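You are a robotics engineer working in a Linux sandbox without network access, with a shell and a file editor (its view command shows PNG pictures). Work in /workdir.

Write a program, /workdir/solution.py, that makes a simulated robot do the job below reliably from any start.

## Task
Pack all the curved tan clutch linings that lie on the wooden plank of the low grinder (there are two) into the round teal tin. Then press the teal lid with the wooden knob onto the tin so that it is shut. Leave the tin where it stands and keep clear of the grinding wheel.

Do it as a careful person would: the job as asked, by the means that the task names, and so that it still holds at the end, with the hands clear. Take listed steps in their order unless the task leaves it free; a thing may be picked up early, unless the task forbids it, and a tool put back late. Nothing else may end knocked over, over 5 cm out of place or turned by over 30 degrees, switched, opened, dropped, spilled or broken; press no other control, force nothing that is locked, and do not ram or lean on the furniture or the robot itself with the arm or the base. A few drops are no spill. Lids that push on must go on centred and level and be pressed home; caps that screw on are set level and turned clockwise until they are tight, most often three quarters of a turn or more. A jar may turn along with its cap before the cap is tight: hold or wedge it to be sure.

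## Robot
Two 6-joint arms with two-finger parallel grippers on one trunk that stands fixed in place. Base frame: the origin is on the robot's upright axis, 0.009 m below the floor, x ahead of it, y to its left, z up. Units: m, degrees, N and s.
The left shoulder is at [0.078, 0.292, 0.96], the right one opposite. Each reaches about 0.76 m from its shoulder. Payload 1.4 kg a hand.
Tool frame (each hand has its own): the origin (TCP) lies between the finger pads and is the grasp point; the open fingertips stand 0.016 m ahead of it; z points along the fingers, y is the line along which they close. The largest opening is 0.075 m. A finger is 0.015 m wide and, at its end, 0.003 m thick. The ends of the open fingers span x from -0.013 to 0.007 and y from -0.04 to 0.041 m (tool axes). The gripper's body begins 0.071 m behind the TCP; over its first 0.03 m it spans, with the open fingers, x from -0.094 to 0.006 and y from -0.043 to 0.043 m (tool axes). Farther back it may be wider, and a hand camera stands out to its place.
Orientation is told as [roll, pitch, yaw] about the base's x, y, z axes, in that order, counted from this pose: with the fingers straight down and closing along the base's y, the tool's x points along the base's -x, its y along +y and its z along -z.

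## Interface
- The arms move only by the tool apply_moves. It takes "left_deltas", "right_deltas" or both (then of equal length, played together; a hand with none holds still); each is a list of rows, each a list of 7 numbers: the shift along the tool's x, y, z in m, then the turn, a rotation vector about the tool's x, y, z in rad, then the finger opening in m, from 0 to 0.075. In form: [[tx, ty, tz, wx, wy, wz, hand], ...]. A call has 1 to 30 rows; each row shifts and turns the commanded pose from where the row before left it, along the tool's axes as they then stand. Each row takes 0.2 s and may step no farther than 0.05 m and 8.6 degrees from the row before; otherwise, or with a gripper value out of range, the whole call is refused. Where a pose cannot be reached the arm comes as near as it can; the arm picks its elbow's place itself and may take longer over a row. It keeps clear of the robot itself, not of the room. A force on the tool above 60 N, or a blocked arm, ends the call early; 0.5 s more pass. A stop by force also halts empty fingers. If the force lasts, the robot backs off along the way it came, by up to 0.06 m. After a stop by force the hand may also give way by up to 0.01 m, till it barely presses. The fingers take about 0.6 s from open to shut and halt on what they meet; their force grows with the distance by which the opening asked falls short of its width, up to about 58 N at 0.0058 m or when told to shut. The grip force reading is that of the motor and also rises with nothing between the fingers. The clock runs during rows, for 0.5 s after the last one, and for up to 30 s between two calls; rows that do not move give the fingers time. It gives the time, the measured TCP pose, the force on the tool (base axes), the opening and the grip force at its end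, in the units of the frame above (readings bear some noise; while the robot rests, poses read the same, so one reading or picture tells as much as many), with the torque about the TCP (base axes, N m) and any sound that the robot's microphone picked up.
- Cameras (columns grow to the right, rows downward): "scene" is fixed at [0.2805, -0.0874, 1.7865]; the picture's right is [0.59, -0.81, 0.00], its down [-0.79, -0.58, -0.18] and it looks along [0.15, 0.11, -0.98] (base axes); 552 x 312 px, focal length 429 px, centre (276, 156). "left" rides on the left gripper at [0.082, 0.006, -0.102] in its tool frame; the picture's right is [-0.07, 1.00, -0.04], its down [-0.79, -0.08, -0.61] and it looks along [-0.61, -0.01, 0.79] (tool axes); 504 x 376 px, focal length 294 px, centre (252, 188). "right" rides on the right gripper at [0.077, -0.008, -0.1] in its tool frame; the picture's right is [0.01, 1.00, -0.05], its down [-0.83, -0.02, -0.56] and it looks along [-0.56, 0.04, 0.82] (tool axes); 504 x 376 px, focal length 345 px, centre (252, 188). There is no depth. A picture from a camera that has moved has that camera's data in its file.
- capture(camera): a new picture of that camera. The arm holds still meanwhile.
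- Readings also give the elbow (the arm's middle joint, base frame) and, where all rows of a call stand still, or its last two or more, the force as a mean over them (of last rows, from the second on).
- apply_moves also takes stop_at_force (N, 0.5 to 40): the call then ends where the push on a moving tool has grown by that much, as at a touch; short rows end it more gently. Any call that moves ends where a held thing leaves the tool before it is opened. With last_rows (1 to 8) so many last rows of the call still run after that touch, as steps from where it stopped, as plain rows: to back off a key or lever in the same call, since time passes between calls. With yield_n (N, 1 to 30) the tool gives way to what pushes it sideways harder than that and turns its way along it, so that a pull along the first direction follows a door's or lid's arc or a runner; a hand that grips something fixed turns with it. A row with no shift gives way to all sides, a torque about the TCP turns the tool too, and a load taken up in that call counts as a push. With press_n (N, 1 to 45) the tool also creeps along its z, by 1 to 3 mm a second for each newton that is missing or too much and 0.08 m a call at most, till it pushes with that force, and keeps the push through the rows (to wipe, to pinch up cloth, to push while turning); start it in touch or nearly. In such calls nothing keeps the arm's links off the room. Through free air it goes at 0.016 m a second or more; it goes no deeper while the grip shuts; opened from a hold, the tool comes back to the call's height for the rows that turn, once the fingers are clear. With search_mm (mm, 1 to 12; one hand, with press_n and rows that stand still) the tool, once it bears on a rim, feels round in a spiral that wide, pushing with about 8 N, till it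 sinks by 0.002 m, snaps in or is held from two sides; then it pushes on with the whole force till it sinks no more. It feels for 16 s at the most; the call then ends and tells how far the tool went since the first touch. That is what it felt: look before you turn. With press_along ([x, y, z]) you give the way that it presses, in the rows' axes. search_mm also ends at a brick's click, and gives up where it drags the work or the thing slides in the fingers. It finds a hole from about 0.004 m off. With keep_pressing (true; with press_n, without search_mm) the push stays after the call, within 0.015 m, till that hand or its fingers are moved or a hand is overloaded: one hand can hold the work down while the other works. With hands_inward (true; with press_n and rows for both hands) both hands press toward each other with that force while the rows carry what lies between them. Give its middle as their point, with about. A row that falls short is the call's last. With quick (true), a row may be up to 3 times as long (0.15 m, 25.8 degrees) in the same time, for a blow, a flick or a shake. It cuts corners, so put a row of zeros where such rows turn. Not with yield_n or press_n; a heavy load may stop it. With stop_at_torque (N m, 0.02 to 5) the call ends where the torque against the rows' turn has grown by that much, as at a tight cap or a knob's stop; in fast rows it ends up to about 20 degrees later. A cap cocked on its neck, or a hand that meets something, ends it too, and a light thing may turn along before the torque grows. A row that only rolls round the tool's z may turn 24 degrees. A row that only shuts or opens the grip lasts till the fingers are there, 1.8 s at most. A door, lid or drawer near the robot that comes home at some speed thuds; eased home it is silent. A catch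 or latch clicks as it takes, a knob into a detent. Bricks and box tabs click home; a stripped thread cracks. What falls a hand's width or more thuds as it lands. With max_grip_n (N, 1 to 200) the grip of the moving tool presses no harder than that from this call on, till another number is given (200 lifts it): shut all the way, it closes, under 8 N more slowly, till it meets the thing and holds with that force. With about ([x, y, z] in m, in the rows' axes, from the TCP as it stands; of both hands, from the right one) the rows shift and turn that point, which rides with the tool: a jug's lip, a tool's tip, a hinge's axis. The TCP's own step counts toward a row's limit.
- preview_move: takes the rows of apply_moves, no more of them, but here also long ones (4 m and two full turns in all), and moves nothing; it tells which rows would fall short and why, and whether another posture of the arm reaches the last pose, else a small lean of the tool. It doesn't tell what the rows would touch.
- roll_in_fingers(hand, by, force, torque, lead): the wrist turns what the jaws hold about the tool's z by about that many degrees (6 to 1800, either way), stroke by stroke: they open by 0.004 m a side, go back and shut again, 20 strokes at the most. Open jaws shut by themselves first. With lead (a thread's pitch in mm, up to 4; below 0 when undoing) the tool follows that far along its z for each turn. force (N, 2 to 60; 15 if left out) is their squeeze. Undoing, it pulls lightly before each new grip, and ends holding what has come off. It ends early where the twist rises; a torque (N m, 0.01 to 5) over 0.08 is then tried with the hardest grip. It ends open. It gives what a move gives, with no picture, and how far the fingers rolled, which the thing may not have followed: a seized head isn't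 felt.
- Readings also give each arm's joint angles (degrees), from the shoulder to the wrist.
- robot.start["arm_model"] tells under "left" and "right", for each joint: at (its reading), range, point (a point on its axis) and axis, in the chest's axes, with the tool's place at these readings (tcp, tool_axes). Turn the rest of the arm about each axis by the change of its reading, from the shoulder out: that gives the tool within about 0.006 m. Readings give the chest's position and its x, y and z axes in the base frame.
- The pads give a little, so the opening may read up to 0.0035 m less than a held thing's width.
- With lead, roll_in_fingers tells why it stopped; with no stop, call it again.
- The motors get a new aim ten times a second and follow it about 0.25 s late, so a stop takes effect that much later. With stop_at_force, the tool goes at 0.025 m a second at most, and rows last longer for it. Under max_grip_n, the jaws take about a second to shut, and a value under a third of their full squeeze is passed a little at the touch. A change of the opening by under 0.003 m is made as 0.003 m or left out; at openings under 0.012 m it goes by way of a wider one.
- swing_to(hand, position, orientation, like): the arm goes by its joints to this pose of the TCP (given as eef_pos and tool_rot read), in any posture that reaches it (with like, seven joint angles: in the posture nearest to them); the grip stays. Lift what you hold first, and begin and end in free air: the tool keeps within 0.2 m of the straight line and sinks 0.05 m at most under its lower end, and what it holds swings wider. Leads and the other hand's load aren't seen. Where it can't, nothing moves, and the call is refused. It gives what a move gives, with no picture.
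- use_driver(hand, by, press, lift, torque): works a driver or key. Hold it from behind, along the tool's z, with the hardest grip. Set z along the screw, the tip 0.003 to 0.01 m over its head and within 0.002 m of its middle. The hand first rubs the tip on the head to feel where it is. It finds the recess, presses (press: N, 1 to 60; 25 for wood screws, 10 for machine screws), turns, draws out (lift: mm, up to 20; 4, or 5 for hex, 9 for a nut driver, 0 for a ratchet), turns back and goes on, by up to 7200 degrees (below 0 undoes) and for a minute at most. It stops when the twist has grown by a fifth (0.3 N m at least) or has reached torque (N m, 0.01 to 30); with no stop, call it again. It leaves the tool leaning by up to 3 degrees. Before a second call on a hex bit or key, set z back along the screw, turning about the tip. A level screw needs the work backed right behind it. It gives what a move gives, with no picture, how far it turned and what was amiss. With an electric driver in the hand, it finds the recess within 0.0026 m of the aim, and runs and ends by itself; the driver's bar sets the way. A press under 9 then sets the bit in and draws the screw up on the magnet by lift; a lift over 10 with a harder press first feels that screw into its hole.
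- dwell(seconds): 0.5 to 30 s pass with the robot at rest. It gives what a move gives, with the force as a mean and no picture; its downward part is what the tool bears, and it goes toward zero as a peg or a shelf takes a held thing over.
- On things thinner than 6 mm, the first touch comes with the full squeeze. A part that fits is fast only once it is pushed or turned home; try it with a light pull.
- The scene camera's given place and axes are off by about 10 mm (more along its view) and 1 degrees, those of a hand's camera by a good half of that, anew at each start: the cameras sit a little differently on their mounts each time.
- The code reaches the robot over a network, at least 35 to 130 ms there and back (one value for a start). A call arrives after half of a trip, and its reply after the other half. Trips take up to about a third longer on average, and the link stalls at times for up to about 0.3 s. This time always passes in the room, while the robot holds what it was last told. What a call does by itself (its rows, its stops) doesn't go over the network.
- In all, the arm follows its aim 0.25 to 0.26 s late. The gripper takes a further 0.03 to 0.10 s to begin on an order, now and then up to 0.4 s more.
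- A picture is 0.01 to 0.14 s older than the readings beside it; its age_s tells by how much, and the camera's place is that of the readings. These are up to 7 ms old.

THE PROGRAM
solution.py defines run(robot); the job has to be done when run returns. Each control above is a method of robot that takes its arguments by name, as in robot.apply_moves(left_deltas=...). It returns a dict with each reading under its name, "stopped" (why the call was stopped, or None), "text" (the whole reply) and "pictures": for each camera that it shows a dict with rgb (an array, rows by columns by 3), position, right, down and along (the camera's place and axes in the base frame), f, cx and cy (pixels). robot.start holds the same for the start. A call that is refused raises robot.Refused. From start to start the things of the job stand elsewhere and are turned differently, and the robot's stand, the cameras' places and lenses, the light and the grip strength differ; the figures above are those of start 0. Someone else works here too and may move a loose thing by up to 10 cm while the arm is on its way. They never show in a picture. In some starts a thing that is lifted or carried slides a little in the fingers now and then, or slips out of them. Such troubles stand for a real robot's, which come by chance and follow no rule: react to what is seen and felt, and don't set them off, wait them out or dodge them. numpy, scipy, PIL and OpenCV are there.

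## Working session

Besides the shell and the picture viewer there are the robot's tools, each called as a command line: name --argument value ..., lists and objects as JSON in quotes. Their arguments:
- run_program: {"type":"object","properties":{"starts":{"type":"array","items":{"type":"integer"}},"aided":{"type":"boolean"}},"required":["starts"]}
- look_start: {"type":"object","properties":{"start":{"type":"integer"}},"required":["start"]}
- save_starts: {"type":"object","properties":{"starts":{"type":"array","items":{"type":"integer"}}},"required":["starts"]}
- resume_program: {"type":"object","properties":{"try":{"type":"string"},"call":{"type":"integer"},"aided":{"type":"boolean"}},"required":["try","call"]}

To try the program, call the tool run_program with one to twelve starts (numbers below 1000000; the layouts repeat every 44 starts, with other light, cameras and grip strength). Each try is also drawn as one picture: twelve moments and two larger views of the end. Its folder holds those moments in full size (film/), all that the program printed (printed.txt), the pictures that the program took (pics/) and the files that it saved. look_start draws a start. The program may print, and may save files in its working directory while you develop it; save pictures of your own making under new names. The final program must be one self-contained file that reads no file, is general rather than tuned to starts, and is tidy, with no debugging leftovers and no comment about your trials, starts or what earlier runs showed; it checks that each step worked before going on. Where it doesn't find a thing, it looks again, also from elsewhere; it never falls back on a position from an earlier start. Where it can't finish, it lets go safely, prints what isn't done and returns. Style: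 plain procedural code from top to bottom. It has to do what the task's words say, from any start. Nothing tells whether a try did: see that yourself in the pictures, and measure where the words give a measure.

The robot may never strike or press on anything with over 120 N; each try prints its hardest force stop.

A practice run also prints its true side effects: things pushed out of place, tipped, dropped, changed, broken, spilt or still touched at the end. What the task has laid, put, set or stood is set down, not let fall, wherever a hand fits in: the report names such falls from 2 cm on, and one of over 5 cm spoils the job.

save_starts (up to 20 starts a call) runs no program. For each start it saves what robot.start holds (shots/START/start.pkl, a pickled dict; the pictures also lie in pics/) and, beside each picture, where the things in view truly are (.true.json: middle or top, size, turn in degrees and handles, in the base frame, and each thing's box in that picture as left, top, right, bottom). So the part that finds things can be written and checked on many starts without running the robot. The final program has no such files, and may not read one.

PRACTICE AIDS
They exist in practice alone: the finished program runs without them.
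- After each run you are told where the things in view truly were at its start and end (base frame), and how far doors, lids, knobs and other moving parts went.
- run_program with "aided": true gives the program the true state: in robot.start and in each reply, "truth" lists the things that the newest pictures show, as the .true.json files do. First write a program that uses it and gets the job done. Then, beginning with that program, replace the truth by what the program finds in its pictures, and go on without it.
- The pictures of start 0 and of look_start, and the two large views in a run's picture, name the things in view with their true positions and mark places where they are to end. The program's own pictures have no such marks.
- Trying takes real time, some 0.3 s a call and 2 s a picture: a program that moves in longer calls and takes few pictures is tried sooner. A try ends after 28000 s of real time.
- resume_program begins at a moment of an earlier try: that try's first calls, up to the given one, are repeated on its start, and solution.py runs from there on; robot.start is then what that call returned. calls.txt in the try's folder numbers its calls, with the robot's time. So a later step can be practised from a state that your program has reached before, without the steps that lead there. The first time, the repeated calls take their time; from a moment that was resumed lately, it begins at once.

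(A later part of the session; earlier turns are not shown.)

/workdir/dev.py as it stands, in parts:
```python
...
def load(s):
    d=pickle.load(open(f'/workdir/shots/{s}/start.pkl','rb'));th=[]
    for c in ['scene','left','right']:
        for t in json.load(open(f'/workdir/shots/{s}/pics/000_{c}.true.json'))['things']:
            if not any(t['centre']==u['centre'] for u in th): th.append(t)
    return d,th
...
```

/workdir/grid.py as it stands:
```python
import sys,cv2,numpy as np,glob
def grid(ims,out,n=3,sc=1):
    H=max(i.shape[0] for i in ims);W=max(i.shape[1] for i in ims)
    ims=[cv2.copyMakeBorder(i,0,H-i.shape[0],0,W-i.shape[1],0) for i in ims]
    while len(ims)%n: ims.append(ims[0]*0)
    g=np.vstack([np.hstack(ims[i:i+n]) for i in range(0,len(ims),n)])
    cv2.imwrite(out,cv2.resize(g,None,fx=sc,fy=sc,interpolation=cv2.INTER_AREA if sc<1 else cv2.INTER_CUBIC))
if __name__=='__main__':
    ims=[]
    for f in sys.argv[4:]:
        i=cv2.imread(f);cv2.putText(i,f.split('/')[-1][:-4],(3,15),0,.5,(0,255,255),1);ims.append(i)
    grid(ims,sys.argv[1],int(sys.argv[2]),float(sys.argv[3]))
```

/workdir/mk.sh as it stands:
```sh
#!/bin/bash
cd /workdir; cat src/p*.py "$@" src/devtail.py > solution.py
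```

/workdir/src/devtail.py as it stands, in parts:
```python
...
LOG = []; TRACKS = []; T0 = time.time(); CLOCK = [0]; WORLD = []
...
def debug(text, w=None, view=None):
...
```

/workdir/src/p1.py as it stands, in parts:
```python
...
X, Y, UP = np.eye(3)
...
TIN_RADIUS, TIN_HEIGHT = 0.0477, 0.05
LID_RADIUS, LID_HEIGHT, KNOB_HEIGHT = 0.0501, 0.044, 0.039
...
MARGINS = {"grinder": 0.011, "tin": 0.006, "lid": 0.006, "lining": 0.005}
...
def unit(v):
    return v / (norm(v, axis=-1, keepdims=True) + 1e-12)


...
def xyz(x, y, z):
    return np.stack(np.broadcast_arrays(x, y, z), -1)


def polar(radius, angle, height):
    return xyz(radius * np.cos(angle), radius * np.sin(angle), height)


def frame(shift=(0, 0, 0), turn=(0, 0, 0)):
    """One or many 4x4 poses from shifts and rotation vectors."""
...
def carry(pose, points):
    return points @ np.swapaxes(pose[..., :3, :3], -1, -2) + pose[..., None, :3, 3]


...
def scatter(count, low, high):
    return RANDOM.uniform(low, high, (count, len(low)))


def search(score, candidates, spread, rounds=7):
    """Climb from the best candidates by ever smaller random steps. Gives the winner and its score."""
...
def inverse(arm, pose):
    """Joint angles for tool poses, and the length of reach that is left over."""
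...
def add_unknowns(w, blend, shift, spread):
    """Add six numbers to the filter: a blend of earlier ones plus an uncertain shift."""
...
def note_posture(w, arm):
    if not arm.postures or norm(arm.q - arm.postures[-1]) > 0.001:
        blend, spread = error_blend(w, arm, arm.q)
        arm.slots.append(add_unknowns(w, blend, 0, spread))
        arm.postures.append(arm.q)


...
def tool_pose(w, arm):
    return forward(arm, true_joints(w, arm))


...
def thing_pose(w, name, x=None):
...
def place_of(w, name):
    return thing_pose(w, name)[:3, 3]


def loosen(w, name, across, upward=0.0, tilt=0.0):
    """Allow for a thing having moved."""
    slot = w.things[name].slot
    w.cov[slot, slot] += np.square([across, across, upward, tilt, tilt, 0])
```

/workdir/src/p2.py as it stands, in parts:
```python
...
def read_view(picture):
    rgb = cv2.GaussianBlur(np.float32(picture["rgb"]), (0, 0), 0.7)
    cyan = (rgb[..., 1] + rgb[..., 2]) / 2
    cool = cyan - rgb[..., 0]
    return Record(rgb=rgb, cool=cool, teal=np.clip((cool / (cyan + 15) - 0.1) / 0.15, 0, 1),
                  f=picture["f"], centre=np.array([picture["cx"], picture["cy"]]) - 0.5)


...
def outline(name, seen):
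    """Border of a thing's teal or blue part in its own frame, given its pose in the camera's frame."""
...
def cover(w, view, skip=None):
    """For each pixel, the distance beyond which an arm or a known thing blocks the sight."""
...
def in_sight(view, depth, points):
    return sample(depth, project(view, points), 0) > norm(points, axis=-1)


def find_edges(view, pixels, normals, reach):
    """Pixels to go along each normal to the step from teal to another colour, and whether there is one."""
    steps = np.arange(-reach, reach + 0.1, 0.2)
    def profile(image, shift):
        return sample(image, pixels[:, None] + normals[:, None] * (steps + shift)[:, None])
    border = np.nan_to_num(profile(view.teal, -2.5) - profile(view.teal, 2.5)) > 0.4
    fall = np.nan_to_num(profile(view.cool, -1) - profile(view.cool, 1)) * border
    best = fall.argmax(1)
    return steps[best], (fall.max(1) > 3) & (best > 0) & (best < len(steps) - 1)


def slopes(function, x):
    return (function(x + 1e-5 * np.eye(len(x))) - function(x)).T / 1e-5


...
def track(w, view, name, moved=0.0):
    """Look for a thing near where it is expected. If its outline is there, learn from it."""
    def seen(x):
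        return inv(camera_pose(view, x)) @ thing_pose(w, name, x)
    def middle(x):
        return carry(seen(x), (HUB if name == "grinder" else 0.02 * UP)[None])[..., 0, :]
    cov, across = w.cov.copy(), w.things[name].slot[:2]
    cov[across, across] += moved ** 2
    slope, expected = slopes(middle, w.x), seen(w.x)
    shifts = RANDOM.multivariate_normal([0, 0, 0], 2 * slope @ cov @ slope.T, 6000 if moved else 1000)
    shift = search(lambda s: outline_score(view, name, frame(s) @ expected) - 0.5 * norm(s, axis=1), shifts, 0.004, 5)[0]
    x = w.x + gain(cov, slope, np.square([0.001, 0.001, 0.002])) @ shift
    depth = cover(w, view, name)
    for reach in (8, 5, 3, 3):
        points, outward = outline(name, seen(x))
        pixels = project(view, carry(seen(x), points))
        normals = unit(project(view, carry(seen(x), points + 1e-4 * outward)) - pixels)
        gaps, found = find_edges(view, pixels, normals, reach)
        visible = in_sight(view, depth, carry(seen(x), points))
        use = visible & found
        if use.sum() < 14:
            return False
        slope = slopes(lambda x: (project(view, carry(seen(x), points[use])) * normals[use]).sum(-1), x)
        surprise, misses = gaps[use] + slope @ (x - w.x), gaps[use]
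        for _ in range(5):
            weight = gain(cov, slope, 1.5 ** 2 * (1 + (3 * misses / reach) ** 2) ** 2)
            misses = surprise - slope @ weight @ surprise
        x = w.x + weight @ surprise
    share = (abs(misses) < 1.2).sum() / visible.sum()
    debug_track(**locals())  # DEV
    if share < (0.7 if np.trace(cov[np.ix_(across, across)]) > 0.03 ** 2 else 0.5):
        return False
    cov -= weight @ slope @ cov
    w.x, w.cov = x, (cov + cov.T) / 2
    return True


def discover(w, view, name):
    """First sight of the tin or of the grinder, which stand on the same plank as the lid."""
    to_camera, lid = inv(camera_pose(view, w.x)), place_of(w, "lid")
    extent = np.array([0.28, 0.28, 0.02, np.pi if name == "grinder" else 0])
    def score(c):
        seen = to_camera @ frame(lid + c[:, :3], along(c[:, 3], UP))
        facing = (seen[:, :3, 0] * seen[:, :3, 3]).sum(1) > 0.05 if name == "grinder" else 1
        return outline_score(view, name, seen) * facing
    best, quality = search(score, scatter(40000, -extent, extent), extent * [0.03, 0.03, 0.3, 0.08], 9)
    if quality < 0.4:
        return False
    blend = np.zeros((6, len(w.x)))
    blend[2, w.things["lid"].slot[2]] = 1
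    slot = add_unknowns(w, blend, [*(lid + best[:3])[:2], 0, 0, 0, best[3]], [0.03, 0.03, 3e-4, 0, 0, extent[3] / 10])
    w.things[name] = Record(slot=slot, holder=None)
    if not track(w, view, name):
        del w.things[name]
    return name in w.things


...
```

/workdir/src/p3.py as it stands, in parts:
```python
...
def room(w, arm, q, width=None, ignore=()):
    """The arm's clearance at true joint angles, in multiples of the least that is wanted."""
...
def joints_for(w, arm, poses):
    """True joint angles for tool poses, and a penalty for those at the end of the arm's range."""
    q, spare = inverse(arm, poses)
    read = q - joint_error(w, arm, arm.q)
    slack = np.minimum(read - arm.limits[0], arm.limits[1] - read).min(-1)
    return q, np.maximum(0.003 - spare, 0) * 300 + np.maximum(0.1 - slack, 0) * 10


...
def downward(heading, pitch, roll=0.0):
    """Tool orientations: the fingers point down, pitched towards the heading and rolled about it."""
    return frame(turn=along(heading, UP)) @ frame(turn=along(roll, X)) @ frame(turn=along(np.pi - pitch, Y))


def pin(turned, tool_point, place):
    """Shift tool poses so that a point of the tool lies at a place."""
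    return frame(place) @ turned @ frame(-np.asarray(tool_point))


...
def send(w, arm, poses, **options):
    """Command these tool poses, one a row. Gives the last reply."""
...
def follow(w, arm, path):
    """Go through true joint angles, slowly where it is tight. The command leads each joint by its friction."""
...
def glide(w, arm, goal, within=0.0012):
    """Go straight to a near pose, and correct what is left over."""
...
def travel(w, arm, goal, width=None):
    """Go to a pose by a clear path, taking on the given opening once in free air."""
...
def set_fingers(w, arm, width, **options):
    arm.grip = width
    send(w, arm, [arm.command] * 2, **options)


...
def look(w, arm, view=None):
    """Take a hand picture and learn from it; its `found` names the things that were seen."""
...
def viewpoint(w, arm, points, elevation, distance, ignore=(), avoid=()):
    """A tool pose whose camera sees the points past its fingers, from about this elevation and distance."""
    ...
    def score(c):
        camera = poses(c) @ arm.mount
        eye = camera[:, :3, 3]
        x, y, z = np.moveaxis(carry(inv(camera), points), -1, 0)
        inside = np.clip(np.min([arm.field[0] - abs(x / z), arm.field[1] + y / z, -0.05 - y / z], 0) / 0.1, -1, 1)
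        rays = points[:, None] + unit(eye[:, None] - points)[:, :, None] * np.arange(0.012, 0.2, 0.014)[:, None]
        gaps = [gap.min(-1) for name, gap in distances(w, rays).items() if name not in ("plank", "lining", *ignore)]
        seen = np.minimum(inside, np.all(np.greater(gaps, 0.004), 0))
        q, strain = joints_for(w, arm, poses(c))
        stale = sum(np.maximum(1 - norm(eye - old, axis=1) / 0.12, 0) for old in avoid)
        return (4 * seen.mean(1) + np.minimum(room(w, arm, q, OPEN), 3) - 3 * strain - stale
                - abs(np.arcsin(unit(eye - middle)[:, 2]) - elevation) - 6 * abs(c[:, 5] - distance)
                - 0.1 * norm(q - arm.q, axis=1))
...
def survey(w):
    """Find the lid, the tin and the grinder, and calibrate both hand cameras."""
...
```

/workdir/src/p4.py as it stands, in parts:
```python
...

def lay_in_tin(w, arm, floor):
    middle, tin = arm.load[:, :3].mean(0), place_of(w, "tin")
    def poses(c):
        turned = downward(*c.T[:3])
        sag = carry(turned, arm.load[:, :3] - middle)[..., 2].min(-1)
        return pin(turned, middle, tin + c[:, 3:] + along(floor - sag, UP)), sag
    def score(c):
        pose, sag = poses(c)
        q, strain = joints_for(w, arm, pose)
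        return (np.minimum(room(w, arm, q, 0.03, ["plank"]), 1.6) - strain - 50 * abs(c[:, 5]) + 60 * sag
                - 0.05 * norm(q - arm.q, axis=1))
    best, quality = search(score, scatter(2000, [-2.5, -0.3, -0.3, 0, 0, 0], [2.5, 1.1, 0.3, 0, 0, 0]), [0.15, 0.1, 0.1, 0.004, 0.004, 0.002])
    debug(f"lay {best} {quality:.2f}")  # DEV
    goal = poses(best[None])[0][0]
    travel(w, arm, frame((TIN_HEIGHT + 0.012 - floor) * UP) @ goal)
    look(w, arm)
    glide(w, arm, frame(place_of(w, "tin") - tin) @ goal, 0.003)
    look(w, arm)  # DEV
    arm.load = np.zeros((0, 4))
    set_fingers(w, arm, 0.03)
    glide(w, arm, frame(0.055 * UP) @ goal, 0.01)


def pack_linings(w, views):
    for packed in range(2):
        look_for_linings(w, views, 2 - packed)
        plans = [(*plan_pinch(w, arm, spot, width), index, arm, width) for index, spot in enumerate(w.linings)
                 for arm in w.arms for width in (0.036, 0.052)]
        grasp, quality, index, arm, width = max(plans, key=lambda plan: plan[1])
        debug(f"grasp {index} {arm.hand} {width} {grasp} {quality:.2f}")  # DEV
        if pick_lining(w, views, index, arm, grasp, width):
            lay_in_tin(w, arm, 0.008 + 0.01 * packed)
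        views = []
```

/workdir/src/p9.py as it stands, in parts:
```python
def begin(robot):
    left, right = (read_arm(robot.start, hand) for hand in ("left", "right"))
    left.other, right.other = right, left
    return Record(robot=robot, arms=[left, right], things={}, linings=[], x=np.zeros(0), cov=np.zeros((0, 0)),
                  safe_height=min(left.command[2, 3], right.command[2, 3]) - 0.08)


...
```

```bash
cd /workdir && python3 - <<'E'
s=open('src/p2.py').read()
s=s.replace("np.clip((cool / (cyan + 15) - 0.1) / 0.15, 0, 1)","np.clip((cool / (cyan + 15) - 0.08) / 0.3, 0, 1)").replace("profile(view.teal, 2.5)) > 0.4","profile(view.teal, 2.5)) > 0.3")
s=s.replace("""    slope, expected = slopes(middle, w.x), seen(w.x)
""","""    slope, expected, depth = slopes(middle, w.x), seen(w.x), cover(w, view, name)
    unsure = np.trace(slope @ cov @ slope.T) > 0.04 ** 2
    least_shown = 0.5 if unsure else 0.25
    if in_sight(view, depth, carry(expected, outline(name, expected)[0])).mean() < least_shown:
        return False
""").replace("""    depth = cover(w, view, name)
    for reach""","    for reach").replace("if use.sum() < 14:","if use.sum() < 14 or visible.mean() < least_shown:").replace("(0.7 if np.trace(cov[np.ix_(across, across)]) > 0.03 ** 2 else 0.5)","(0.65 if unsure else 0.5)").replace("if quality < 0.4:\n        return False\n    blend","if quality < 0.3:\n        return False\n    blend")
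open('src/p2.py','w').write(s)
s=open('src/p3.py').read()
s=s.replace("- abs(np.arcsin(unit(eye - middle)[:, 2]) - elevation)","- 3 * abs(np.arcsin(unit(eye - middle)[:, 2]) - elevation)")
open('src/p3.py','w').write(s)
s=open('src/p4.py').read()
a=s.index("def lay_in_tin");b=s.index("def pack_linings")
s=s[:a]+'''def lay_in_tin(w, arm, floor):
    """Lower the held lining until it is just over the given height in the tin, and let go."""
    lining = arm.load[:, :3]
    def poses(c):
        return pin(downward(*c.T[:3]), lining.mean(0), place_of(w, "tin") + c[..., 3:])
    def score(c):
        q, strain = joints_for(w, arm, poses(c))
        points = carry(poses(c), lining) - place_of(w, "tin")
        inside = (TIN_RADIUS - 0.004 - norm(points[..., :2], axis=-1).max(1)) / MARGINS["tin"]
        return (np.minimum(np.minimum(room(w, arm, q, 0.03), inside), 1.6) - strain - 60 * c[:, 5]
                - 300 * np.maximum(floor - points[..., 2].min(1), 0) - 0.05 * norm(q - arm.q, axis=1))
    options = scatter(2000, [-2.5, -0.3, -0.3, 0, 0, 0.015], [2.5, 0.9, 0.3, 0, 0, 0.035])
    best, quality = search(score, options, [0.15, 0.1, 0.1, 0.003, 0.003, 0.003])
    debug(f"lay {best} {quality:.2f}")  # DEV
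    raised = frame((TIN_HEIGHT + 0.012 - floor) * UP)
    travel(w, arm, raised @ poses(best))
    look(w, arm)
    glide(w, arm, raised @ poses(best), 0.003)
    glide(w, arm, poses(best), 0.003)
    arm.load = np.zeros((0, 4))
    set_fingers(w, arm, 0.03)
    glide(w, arm, raised @ poses(best), 0.01)
    loosen(w, "tin", 0.001)


'''+s[b:]
s=s.replace("0.008 + 0.01 * packed","0.007 + 0.006 * packed")
open('src/p4.py','w').write(s)
E
cat > src/p5.py <<'E'
# ---------------------------------------------------------------- the lid

def knob_pose(place, hold):
    """Tool poses that hold a lid at this place: heading, pitch, roll, and the knob's depth in the fingers."""
    return pin(downward(*hold.T[:3]), xyz(-0.003, 0, hold.T[3]), place + KNOB_HEIGHT * UP)


def plan_hold(w, arm):
    """The most upright hold on the knob that also reaches the tin; its last number is the turn on the way."""
    def score(holds):
        q, strain = joints_for(w, arm, knob_pose(place_of(w, "lid"), holds))
        turned = holds + holds[:, 4:] * [1, 0, 0, 0, 0]
        q_tin, strain_tin = joints_for(w, arm, knob_pose(place_of(w, "tin") + 0.03 * UP, turned))
        clear = np.minimum(room(w, arm, q, 0.045, ["lid"]), room(w, arm, q_tin, 0.045, ["lid"]))
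        return (np.minimum(clear, 1.8) - strain - strain_tin - abs(holds[:, 1]) - (holds[:, 2] / 0.1) ** 2
                - ((holds[:, 3] - 0.005) / 0.005) ** 2 - 0.1 * abs(holds[:, 4]) - 0.5 * abs(q_tin[:, 4] - np.pi / 2))
    holds = scatter(2000, [-2, 0, 0, 0.005, -0.5], [2, 1.3, 0, 0.008, 0.5])
    return search(score, holds, [0.1, 0.1, 0.02, 0.001, 0.1])


def lid_goal(w, arm, height):
    """The tool pose that holds the lid level, centred and with its lower edge this high over the tin's rim."""
    lid = thing_pose(w, "lid")
    level = frame(turn=np.cross(lid[:3, 2], UP))
    return pin(level, lid[:3, 3], place_of(w, "tin") + (TIN_HEIGHT + height) * UP) @ tool_pose(w, arm)


def take_lid(w, arm, hold):
    travel(w, arm, frame(0.025 * UP) @ knob_pose(place_of(w, "lid"), hold), 0.045)
    look(w, arm)
    glide(w, arm, knob_pose(place_of(w, "lid"), hold))
    set_fingers(w, arm, 0, max_grip_n=200)
    debug(f"knob width {arm.width}")  # DEV
    if not 0.015 < arm.width < 0.028:
        set_fingers(w, arm, 0.045)
        return False
    note_posture(w, arm)
    lid = w.things["lid"]
    lid.anchor = inv(tool_pose(w, arm))
    rim = carry(lid.anchor @ thing_pose(w, "lid"), polar(LID_RADIUS - 0.008, np.arange(20) * np.pi / 10, 0.008))
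    lid.holder = arm
    loosen(w, "lid", 0.002, 0.002, 0.04)
    glide(w, arm, frame(0.065 * UP) @ tool_pose(w, arm), 0.01)
    arm.load = np.column_stack([rim, np.full(len(rim), 0.01)])
    return True


def let_go_of_lid(w, arm):
    pose, lid = thing_pose(w, "lid"), w.things["lid"]
    lid.slot = add_unknowns(w, np.zeros((6, len(w.x))), [*pose[:3, 3], *np.cross(UP, pose[:3, 2])], [0.003, 0.003, 0.003, 0.06, 0.06, 0])
    lid.holder, arm.load = None, np.zeros((0, 4))
    set_fingers(w, arm, 0.045)


def lid_state(w):  # DEV
    lid = thing_pose(w, "lid")  # DEV
    return f"lid-rim {((lid[:3, 3] - place_of(w, 'tin') - TIN_HEIGHT * UP) * 1000).round(1)} tilt {np.degrees(lid[:2, 2]).round(1)}"  # DEV


E
cat > exp/e4.py <<'E'
def run(robot):
    w = begin(robot)
    survey(w)
    arm, watcher = w.arms
    hold, quality = plan_hold(w, arm)
    debug(f"hold {hold} {quality}")
    rim = place_of(w, "tin") + polar(0.055, np.arange(8)[:, None] * np.pi / 4, [0, 0.08]).reshape(-1, 3)
    travel(w, watcher, viewpoint(w, watcher, rim, 0.7, 0.3, ("tin", "lid"))); look(w, watcher)
    travel(w, watcher, viewpoint(w, watcher, rim, 0.25, 0.28, ("tin", "lid"))); look(w, watcher)
    take_lid(w, arm, hold)
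    def rep(tag):
        o = [o for n, k, o in LOG if 'left_wrist_force' in o][-1]
        debug(f"{tag} {lid_state(w)} F={o['left_wrist_force']} T={o['left_ft_torque']} lead={np.degrees(inverse(arm, arm.command)[0] - arm.q).round(2)} w={arm.width} {[l for l in o['text'].splitlines() if 'ound' in l or 'click' in l]}")
    glide(w, arm, lid_goal(w, arm, 0.012), 0.003)
    for h in (0.005, 0.002):
        look(w, arm); rep('own'); look(w, watcher); rep('watch')
        glide(w, arm, lid_goal(w, arm, h), 0.0007)
    look(w, watcher); rep('watch')
    goal = lid_goal(w, arm, 0)
    for h in (-0.002, -0.006, -0.01):
        follow(w, arm, [inverse(arm, frame(h * UP) @ goal)[0]]); loosen(w, "lid", 0.001, 0.001, 0.02); loosen(w, "tin", 0.001); rep(f'down {h}'); look(w, watcher); rep('watch')
    for n in (10, 25, 45):
        o = send(w, arm, [arm.command] * 10, press_n=n, press_along=(tool_pose(w, arm)[:3, :3].T @ -UP).tolist()); debug(o['text'])
        loosen(w, "lid", 0.002, 0.002, 0.04); loosen(w, "tin", 0.002); rep(f'press {n}'); look(w, watcher); rep('watch')
    let_go_of_lid(w, arm); rep('open')
    glide(w, arm, frame(0.04 * UP) @ tool_pose(w, arm), 0.01); look(w, watcher); rep('end')
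E
./mk.sh exp/e4.py
```

```text
(no output)
```

run_program --starts '[7,3]' --aided true

```text
start 7: the program ran to its end; ended at 77 s after 60 calls; force stops 0; side effects: none; picture: runs/010_start7/film.png
truly, at the start (base frame, m): clutch lining middle [0.504, -0.12, 0.555], turned -151.0 degrees; packing tin middle [0.526, -0.03, 0.573], turned -94.0 degrees; clutch lining middle [0.449, -0.061, 0.555], turned -85.0 degrees; low grinder wheel middle [0.662, -0.317, 0.673], turned to -0.0 degrees (shut 0.0, open 360.0); low grinder switch middle [0.615, -0.354, 0.585], turned to -12.0 degrees (shut -12.0, open 12.0); lid middle [0.639, 0.002, 0.57], turned -94.0 degrees
truly, at the end (base frame, m): clutch lining middle [0.504, -0.12, 0.555], turned -151.0 degrees; packing tin middle [0.54, -0.039, 0.573], turned -94.0 degrees; clutch lining middle [0.449, -0.061, 0.555], turned -85.0 degrees; lid middle [0.54, -0.039, 0.606], turned -94.0 degrees; low grinder wheel middle [0.662, -0.317, 0.673], turned to -0.0 degrees (shut 0.0, open 360.0); low grinder switch middle [0.615, -0.354, 0.585], turned to -12.0 degrees (shut -12.0, open 12.0)
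truly, parts that move: low grinder wheel turns from 0 (shut) to 360 (open) degrees: -0 at the start, -0 to -0 on the way, -0 at the end; low grinder switch turns from -12 (shut) to 12 (open) degrees: -12 at the start, -12 to -12 on the way, -12 at the end; fan rotor turns from 0 (shut) to 360 (open) degrees: 0 at the start, 0 to 0 on the way, 0 at the end

start 3: the program ran to its end; ended at 70 s after 53 calls; force stops 0; side effects: tin was pushed out of place; tin/cap is still touched; low grinder wheel is still touched; picture: runs/010_start3/film.png
truly, at the start (base frame, m): clutch lining middle [0.492, -0.089, 0.555], turned 138.0 degrees; packing tin middle [0.481, 0.023, 0.574], turned -91.0 degrees; clutch lining middle [0.422, -0.033, 0.555], turned -59.0 degrees; low grinder wheel middle [0.634, -0.255, 0.674], turned to -0.0 degrees (shut 0.0, open 360.0); low grinder switch middle [0.59, -0.295, 0.586], turned to -12.0 degrees (shut -12.0, open 12.0); lid middle [0.591, 0.062, 0.57], turned -91.0 degrees
truly, at the end (base frame, m): clutch lining middle [0.492, -0.089, 0.555], turned 138.0 degrees; packing tin middle [0.558, -0.015, 0.574], turned -92.0 degrees; clutch lining middle [0.422, -0.033, 0.555], turned -59.0 degrees; lid middle [0.558, -0.015, 0.606], turned -93.0 degrees; low grinder wheel middle [0.634, -0.255, 0.674], turned to -1.5 degrees (shut 0.0, open 360.0); low grinder switch middle [0.59, -0.295, 0.586], turned to -12.0 degrees (shut -12.0, open 12.0)
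truly, parts that move: low grinder wheel turns from 0 (shut) to 360 (open) degrees: -0 at the start, -1.5 to -0 on the way, -1.5 at the end; low grinder switch turns from -12 (shut) to 12 (open) degrees: -12 at the start, -12 to -12 on the way, -12 at the end; fan rotor turns from 0 (shut) to 360 (open) degrees: 0 at the start, 0 to 0 on the way, 0 at the end
    ~~~~~~^^^^^^^^^^^^^^^^^^^^^^^^^^^^^^^^
  File "solution.py", line 680, in follow
    if send(w, arm, forward(arm, np.array(commands)))["stopped"]:
       ~~~~^^^^^^^^^^^^^^^^^^^^^^^^^^^^^^^^^^^^^^^^^^
  File "solution.py", line 652, in send
    reply = w.robot.apply_moves(**{arm.hand + "_deltas": rows.tolist()}, **options)
  File "solution.py", line 1036, in g
    o = f(**k); LOG.append((n, k, o)); CLOCK[0] = o.get('t', CLOCK[0]); return o
           ~~~~~~~~~~~~^^
Refused: row 1 steps farther than a row can; nothing moved
```

```bash
cd /workdir && grep -v -E "^(left_|right_|chest|t:)" runs/010_start7/dbg.txt | tail -n +8 | cut -c1-330; echo; grep -E "watch|down|press|hold" runs/010_start3/dbg.txt | cut -c1-250; python3 grid.py view/a.png 4 0.85 $(ls runs/010_start7/v*.jpg | tail -16)
```

```text
[11 t=17] second search found grinder
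[11 t=17] look right ['grinder', 'lid'] hand shift [ 2.3  0.5 -0.1] grinder:0.35/40/0.30 lid:0.74/66/0.17 tin:0.56/64/0.22 grinder:0.55/40/0.32
[11 t=17] route 1 1 enough 2.0 got 4.9 ends 4.9 12.7
[13 t=20] look left ['grinder', 'lid'] hand shift [-0.3 -2.3  0.5] grinder:0.97/40/0.13 lid:1.00/66/0.18 tin:0.50/56/0.35
[13 t=20] route 1 1 enough 2.0 got 12.5 ends 12.5 17.5
[15 t=24] look left ['grinder', 'lid', 'tin'] hand shift [-0.7 -2.4 -1.2] grinder:0.97/29/0.21 lid:0.94/66/0.18 tin:0.69/64/0.23
[15 t=24] hold [-0.5172  0.8112 -0.004   0.0052 -0.0923] 0.9764407776944767
[15 t=24] route 1 1 enough 2.0 got 7.6 ends 16.3 12.8
[17 t=30] look right ['lid', 'tin'] hand shift [ 0.5 -3.8  0.6] tin:0.78/64/0.19 lid:0.74/47/0.18
[17 t=30] route 1 1 enough 2.0 got 12.4 ends 12.5 15.8
[19 t=36] look right ['grinder', 'lid', 'tin'] hand shift [ 0.5 -0.6  0.5] grinder:0.78/18/0.11 tin:0.81/64/0.30 lid:1.00/22/0.39
[19 t=36] route 1 2 enough 2.0 got 3.0 ends 19.6 2.3
[21 t=41] look left ['lid'] hand shift [1.8 6.7 0.7] lid:0.82/49/0.29
[21 t=41]   glide [ -6.2  -3.7 -22.2] 0.9
[22 t=42]   glide [-2.1  1.4 -2.4] 0.6
[23 t=43]   glide [-1.6  2.7 -1.6] 0.6
[24 t=44]   glide [-3.5 -0.5 -2.1] 0.7
[26 t=46] knob width 0.0203
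[26 t=46]   glide [ 0.  0. 65.] 0.0
[27 t=49]   glide [12.9 -5.4 15.4] 2.6
[28 t=50]   glide [-1.2  1.7 -3.2] 0.3
[28 t=50]   glide [-114.2  -31.1   -6.2] 0.3
[29 t=53]   glide [-1.5 -0.5  2.1] 0.5
[30 t=53] look left ['grinder', 'lid', 'tin'] hand shift [ 2.5  0.  -1.4] grinder:0.95/19/0.25 tin:0.66/32/0.28 lid:0.85/61/0.19
[30 t=53] own lid-rim [4.  0.4 8.6] tilt [-0.6  0.2] F=[4.5, -2.1, -5.0] T=[0.06, 0.11, -0.05] lead=[ 0.29 -1.46  0.41 -1.13  0.55  0.51] w=0.0203 []
[31 t=53] look right ['grinder', 'lid', 'tin'] hand shift [ 0.1  0.1 -0.2] grinder:0.79/19/0.20 tin:0.83/64/0.21 lid:0.86/58/0.43
[31 t=53] watch lid-rim [3.6 0.7 8.9] tilt [-0.4  0.1] F=[4.5, -2.1, -5.0] T=[0.06, 0.11, -0.05] lead=[ 0.29 -1.46  0.41 -1.13  0.55  0.51] w=0.0203 []
[31 t=53]   glide [-3.3 -0.8 -3.9] 0.4
[32 t=55]   glide [ 0.1 -1.2  1.2] 0.2
[33 t=56]   glide [ 0.4 -1.3  0.1] 0.7
[34 t=56]   glide [ 0.3  4.  -1.1] 0.7
[36 t=57] look left ['grinder', 'lid', 'tin'] hand shift [-0.1 -1.5  0.8] grinder:1.00/17/0.16 tin:0.74/34/0.37 lid:0.85/61/0.30
[36 t=57] own lid-rim [ 0.7 -0.8  4.5] tilt [-0.4 -0. ] F=[0.7, -0.5, 0.7] T=[-0.01, 0.03, -0.03] lead=[-0.12  0.25  0.58 -0.48  0.1  -0.2 ] w=0.0203 []
[37 t=57] look right ['grinder', 'lid', 'tin'] hand shift [ 0.   0.1 -0.1] grinder:0.79/19/0.19 tin:0.81/64/0.21 lid:0.81/59/0.42
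[37 t=57] watch lid-rim [ 0.6 -0.7  4.6] tilt [-0.3 -0.1] F=[0.7, -0.5, 0.7] T=[-0.01, 0.03, -0.03] lead=[-0.12  0.25  0.58 -0.48  0.1  -0.2 ] w=0.0203 []
[37 t=57]   glide [-0.3  0.7 -2.6] 0.3
[38 t=59]   glide [ 1.4 -1.1  1.2] 0.4
[39 t=60]   glide [ 0.7 -0.2  1.3] 0.1
[40 t=60]   glide [-1.2 -0.1 -0.5] 0.1
[42 t=61] look right ['grinder', 'lid', 'tin'] hand shift [-0.1 -0.   0.1] grinder:0.79/19/0.19 tin:0.58/64/0.20 lid:0.57/63/0.77
[42 t=61] watch lid-rim [-0.8  0.2  1.3] tilt [ 0.1 -0.1] F=[4.3, -2.6, -4.1] T=[0.02, 0.05, -0.07] lead=[-0.1  -1.47  0.57 -0.81 -0.01  0.2 ] w=0.0203 []
[43 t=62] down -0.002 lid-rim [-0.2 -0.4 -1.5] tilt [-0.1  0.2] F=[-6.9, 4.7, 5.0] T=[-0.06, -0.01, 0.0] lead=[-0.1   0.63 -0.28 -0.47  0.1   0.15] w=0.0203 []
[44 t=62] look right ['grinder', 'lid', 'tin'] hand shift [0. 0. 0.] grinder:0.79/19/0.19 tin:0.58/64/0.26 lid:0.52/62/0.34
[44 t=62] watch lid-rim [ 0.2 -0.7 -1. ] tilt [-0.3 -0.4] F=[-6.9, 4.7, 5.0] T=[-0.06, -0.01, 0.0] lead=[-0.1   0.63 -0.28 -0.47  0.1   0.15] w=0.0203 []
[45 t=64] down -0.006 lid-rim [-0.4  1.  -7.6] tilt [-0.1 -0.6] F=[-3.3, 3.3, 2.4] T=[-0.01, -0.03, -0.02] lead=[-0.03  0.45 -0.38 -0.26  0.12  0.06] w=0.0203 []
[46 t=64] look right ['grinder', 'lid', 'tin'] hand shift [0. 0. 0.] grinder:0.79/19/0.19 tin:0.53/64/0.21 lid:0.60/62/0.37
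[46 t=64] watch lid-rim [ 0.1  0.2 -7.5] tilt [ 0.1 -0.9] F=[-3.3, 3.3, 2.4] T=[-0.01, -0.03, -0.02] lead=[-0.03  0.45 -0.38 -0.26  0.12  0.06] w=0.0203 []
[47 t=64] down -0.01 lid-rim [ -0.4  -0.2 -10.9] tilt [ 0.2 -1. ] F=[-3.2, 2.6, 3.2] T=[0.02, 0.03, -0.03] lead=[-0.07  0.38 -0.43 -0.51  0.09 -0.34] w=0.0203 []
[48 t=64] look right ['grinder', 'lid'] hand shift [ 0. -0.  0.] grinder:0.79/19/0.20 tin:0.48/64/0.20 lid:0.55/62/0.44 tin:0.48/64/0.23
[48 t=64] watch lid-rim [  0.2   0.4 -11.1] tilt [-0.3 -1.1] F=[-3.2, 2.6, 3.2] T=[0.02, 0.03, -0.03] lead=[-0.07  0.38 -0.43 -0.51  0.09 -0.34] w=0.0203 []
[49 t=67] t: 67.0
left hand out of reach, approached as far as the arm can: row 7 (row 7: the arm would meet the robot's body; short by 0.0 m and 0.0 degrees)
left joints allow a turn about the tool's z of: [0.0, -110.0]
[49 t=67] press 10 lid-rim [ 13.5  -9.  -15.7] tilt [-2.2  0.2] F=[-6.1, 5.6, 10.2] T=[0.18, 0.31, 0.0] lead=[-0.08 -2.5   3.28  0.98 -0.02 -0.26] w=0.0203 []
[50 t=67] look right ['grinder', 'lid'] hand shift [0. 0. 0.] grinder:0.79/19/0.20 tin:0.03/64/5.00 lid:0.69/54/0.21 tin:0.62/64/0.24
[50 t=67] watch lid-rim [ 14.1  -9.  -14.7] tilt [-0.8 -0.4] F=[-6.1, 5.6, 10.2] T=[0.18, 0.31, 0.0] lead=[-0.08 -2.5   3.28  0.98 -0.02 -0.26] w=0.0203 []
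[51 t=68] t: 68.2
left hand out of reach, approached as far as the arm can: row 1 (row 1: the arm would meet the robot's body; short by 0.0 m and 0.0 degrees)
left joints allow a turn about the tool's z of: [0.0, -110.0]
heard: snap
[51 t=68] press 25 lid-rim [ 15.6 -10.3 -14.3] tilt [-1.  -0.3] F=[-3.8, 2.8, 7.7] T=[0.16, 0.11, 0.03] lead=[-0.12 -2.68  3.61  1.13 -0.09 -0.24] w=0.0203 []
[52 t=68] look right ['grinder', 'lid', 'tin'] hand shift [ 0.1 -0.   0. ] grinder:0.79/19/0.20 tin:0.66/64/0.67 lid:0.74/62/0.31
[52 t=68] watch lid-rim [  3.   -0.5 -14.3] tilt [-0.9 -0.4] F=[-3.8, 2.8, 7.7] T=[0.16, 0.11, 0.03] lead=[-0.12 -2.68  3.61  1.13 -0.09 -0.24] w=0.0203 []
[53 t=69] t: 69.3
left hand out of reach, approached as far as the arm can: row 1 (row 1: the arm would meet the robot's body; short by 0.0 m and 0.0 degrees)
left joints allow a turn about the tool's z of: [0.0, -110.0]
[53 t=69] press 45 lid-rim [  3.   -0.6 -14.3] tilt [-0.9 -0.4] F=[-4.0, 2.5, 6.5] T=[0.15, 0.13, 0.08] lead=[-0.13 -2.69  3.63  1.12 -0.1  -0.25] w=0.0203 []
[54 t=69] look right ['grinder', 'lid', 'tin'] hand shift [ 0.  0. -0.] grinder:0.79/19/0.00 tin:0.62/64/0.36 lid:0.74/62/0.26
[54 t=69] watch lid-rim [  2.   -0.  -14.4] tilt [-0.9 -0.3] F=[-4.0, 2.5, 6.5] T=[0.15, 0.13, 0.08] lead=[-0.13 -2.69  3.63  1.12 -0.1  -0.25] w=0.0203 []
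[55 t=72] open lid-rim [  2.   -0.  -14.4] tilt [-0.9 -0.3] F=[1.2, -1.3, 0.0] T=[0.01, 0.0, -0.03] lead=[-0.16 -2.52  3.56  1.24  0.06 -0.23] w=0.0454 []
[55 t=72]   glide [ 0.  0. 40.] 0.0
[56 t=73]   glide [-5.8  3.6 16.4] 1.6
[57 t=75]   glide [13.4 -6.7 25.6] 2.8
[58 t=76]   glide [-9.4  6.7  4.4] 2.3
[60 t=77] look right ['grinder', 'lid', 'tin'] hand shift [-0.1 -0.1  0. ] grinder:0.79/19/0.00 tin:0.64/64/0.40 lid:0.76/66/0.25
[60 t=77] end lid-rim [  2.4   0.4 -14.5] tilt [-0.9 -0.5] F=[5.5, -3.1, -5.7] T=[0.05, -0.02, -0.06] lead=[-0.28 -5.31  2.57  2.63 -0.23 -0.21] w=0.0454 []
[60 t=77] end real 116 s

[15 t=24] hold [-0.545   0.4608  0.0013  0.0051 -0.0277] 1.3345247880507758
[29 t=50] watch lid-rim [ 4.4 -1.5 14. ] tilt [-0.9  0.3] F=[0.0, 0.4, -2.8] T=[0.02, 0.09, -0.08] lead=[-0.13 -1.45 -0.32 -1.03  0.15  0.17] w=0.0205 []
[34 t=53] watch lid-rim [-0.5  1.6  3.8] tilt [-0.  -0.2] F=[4.2, -1.7, -1.8] T=[0.0, 0.02, -0.05] lead=[ 0.17  0.81  0.41 -0.73  0.46 -0.05] w=0.0205 []
[39 t=57] watch lid-rim [-1.7  1.4  0.6] tilt [ 0.1 -0.1] F=[0.3, 0.3, 1.5] T=[0.06, 0.03, -0.06] lead=[ 0.22  0.65  0.05 -0.12  0.19  0.19] w=0.0205 []
[40 t=58] down -0.002 lid-rim [-0.3 -0.1 -0.6] tilt [ 0. -0.] F=[-5.1, 3.1, 3.4] T=[0.01, -0.01, -0.05] lead=[ 0.18  0.9  -0.07 -0.29  0.16  0.17] w=0.0205 []
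[41 t=58] watch lid-rim [0.3 0.2 0. ] tilt [-0.3 -0.1] F=[-5.1, 3.1, 3.4] T=[0.01, -0.01, -0.05] lead=[ 0.18  0.9  -0.07 -0.29  0.16  0.17] w=0.0205 []
[42 t=59] down -0.006 lid-rim [ 0.7  0.3 -8.2] tilt [-0.4 -0.1] F=[-1.1, 1.3, 1.8] T=[0.02, -0.02, 0.03] lead=[ 0.17  0.48  0.07 -0.08  0.03  0.15] w=0.0205 []
[43 t=59] watch lid-rim [ 0.9 -0.4 -8.1] tilt [-0.4 -0.1] F=[-1.1, 1.3, 1.8] T=[0.02, -0.02, 0.03] lead=[ 0.17  0.48  0.07 -0.08  0.03  0.15] w=0.0205 []
[44 t=60] down -0.01 lid-rim [ 0.5 -0.1 -9.1] tilt [-0.4  0. ] F=[-1.6, 1.1, 3.4] T=[0.07, 0.03, 0.03] lead=[ 0.18  0.65 -0.25  0.17  0.19  0.22] w=0.0205 []
[45 t=60] watch lid-rim [ 0.5 -0.4 -9.2] tilt [-0.3 -0.1] F=[-1.6, 1.1, 3.4] T=[0.07, 0.03, 0.03] lead=[ 0.18  0.65 -0.25  0.17  0.19  0.22] w=0.0205 []
[46 t=63] press 10 lid-rim [  5.2  -3.4 -15.8] tilt [-0.6 -0. ] F=[-9.7, 6.8, 14.0] T=[-0.16, -0.11, -0.02] lead=[ 0.15 -1.2   1.96  0.11  0.09  0.19] w=0.0205 []
[47 t=63] watch lid-rim [  3.1  -1.6 -15. ] tilt [-0.6  0.1] F=[-9.7, 6.8, 14.0] T=[-0.16, -0.11, -0.02] lead=[ 0.15 -1.2   1.96  0.11  0.09  0.19] w=0.0205 []
[48 t=66] press 25 lid-rim [ 23.  -13.9 -15.7] tilt [-2.7  1.5] F=[-7.6, 5.5, 23.4] T=[0.12, 0.31, 0.0] lead=[ 0.25 -3.77  6.84  0.41  0.08  0.14] w=0.0205 []
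[49 t=66] watch lid-rim [ 22.5 -14.8 -15. ] tilt [-1.1  0.1] F=[-7.6, 5.5, 23.4] T=[0.12, 0.31, 0.0] lead=[ 0.25 -3.77  6.84  0.41  0.08  0.14] w=0.0205 []
[50 t=68] press 45 lid-rim [ 66.7 -43.3 -16.2] tilt [-7.9  4.5] F=[-9.1, 6.1, 31.6] T=[0.52, 0.85, 0.02] lead=[ 0.29 -9.4  15.38  5.61  0.06  0.42] w=0.0205 []
[51 t=68] watch lid-rim [ 66.  -43.4 -16.3] tilt [-7.8  3.8] F=[-9.1, 6.1, 31.6] T=[0.52, 0.85, 0.02] lead=[ 0.29 -9.4  15.38  5.61  0.06  0.42] w=0.0205 []
```

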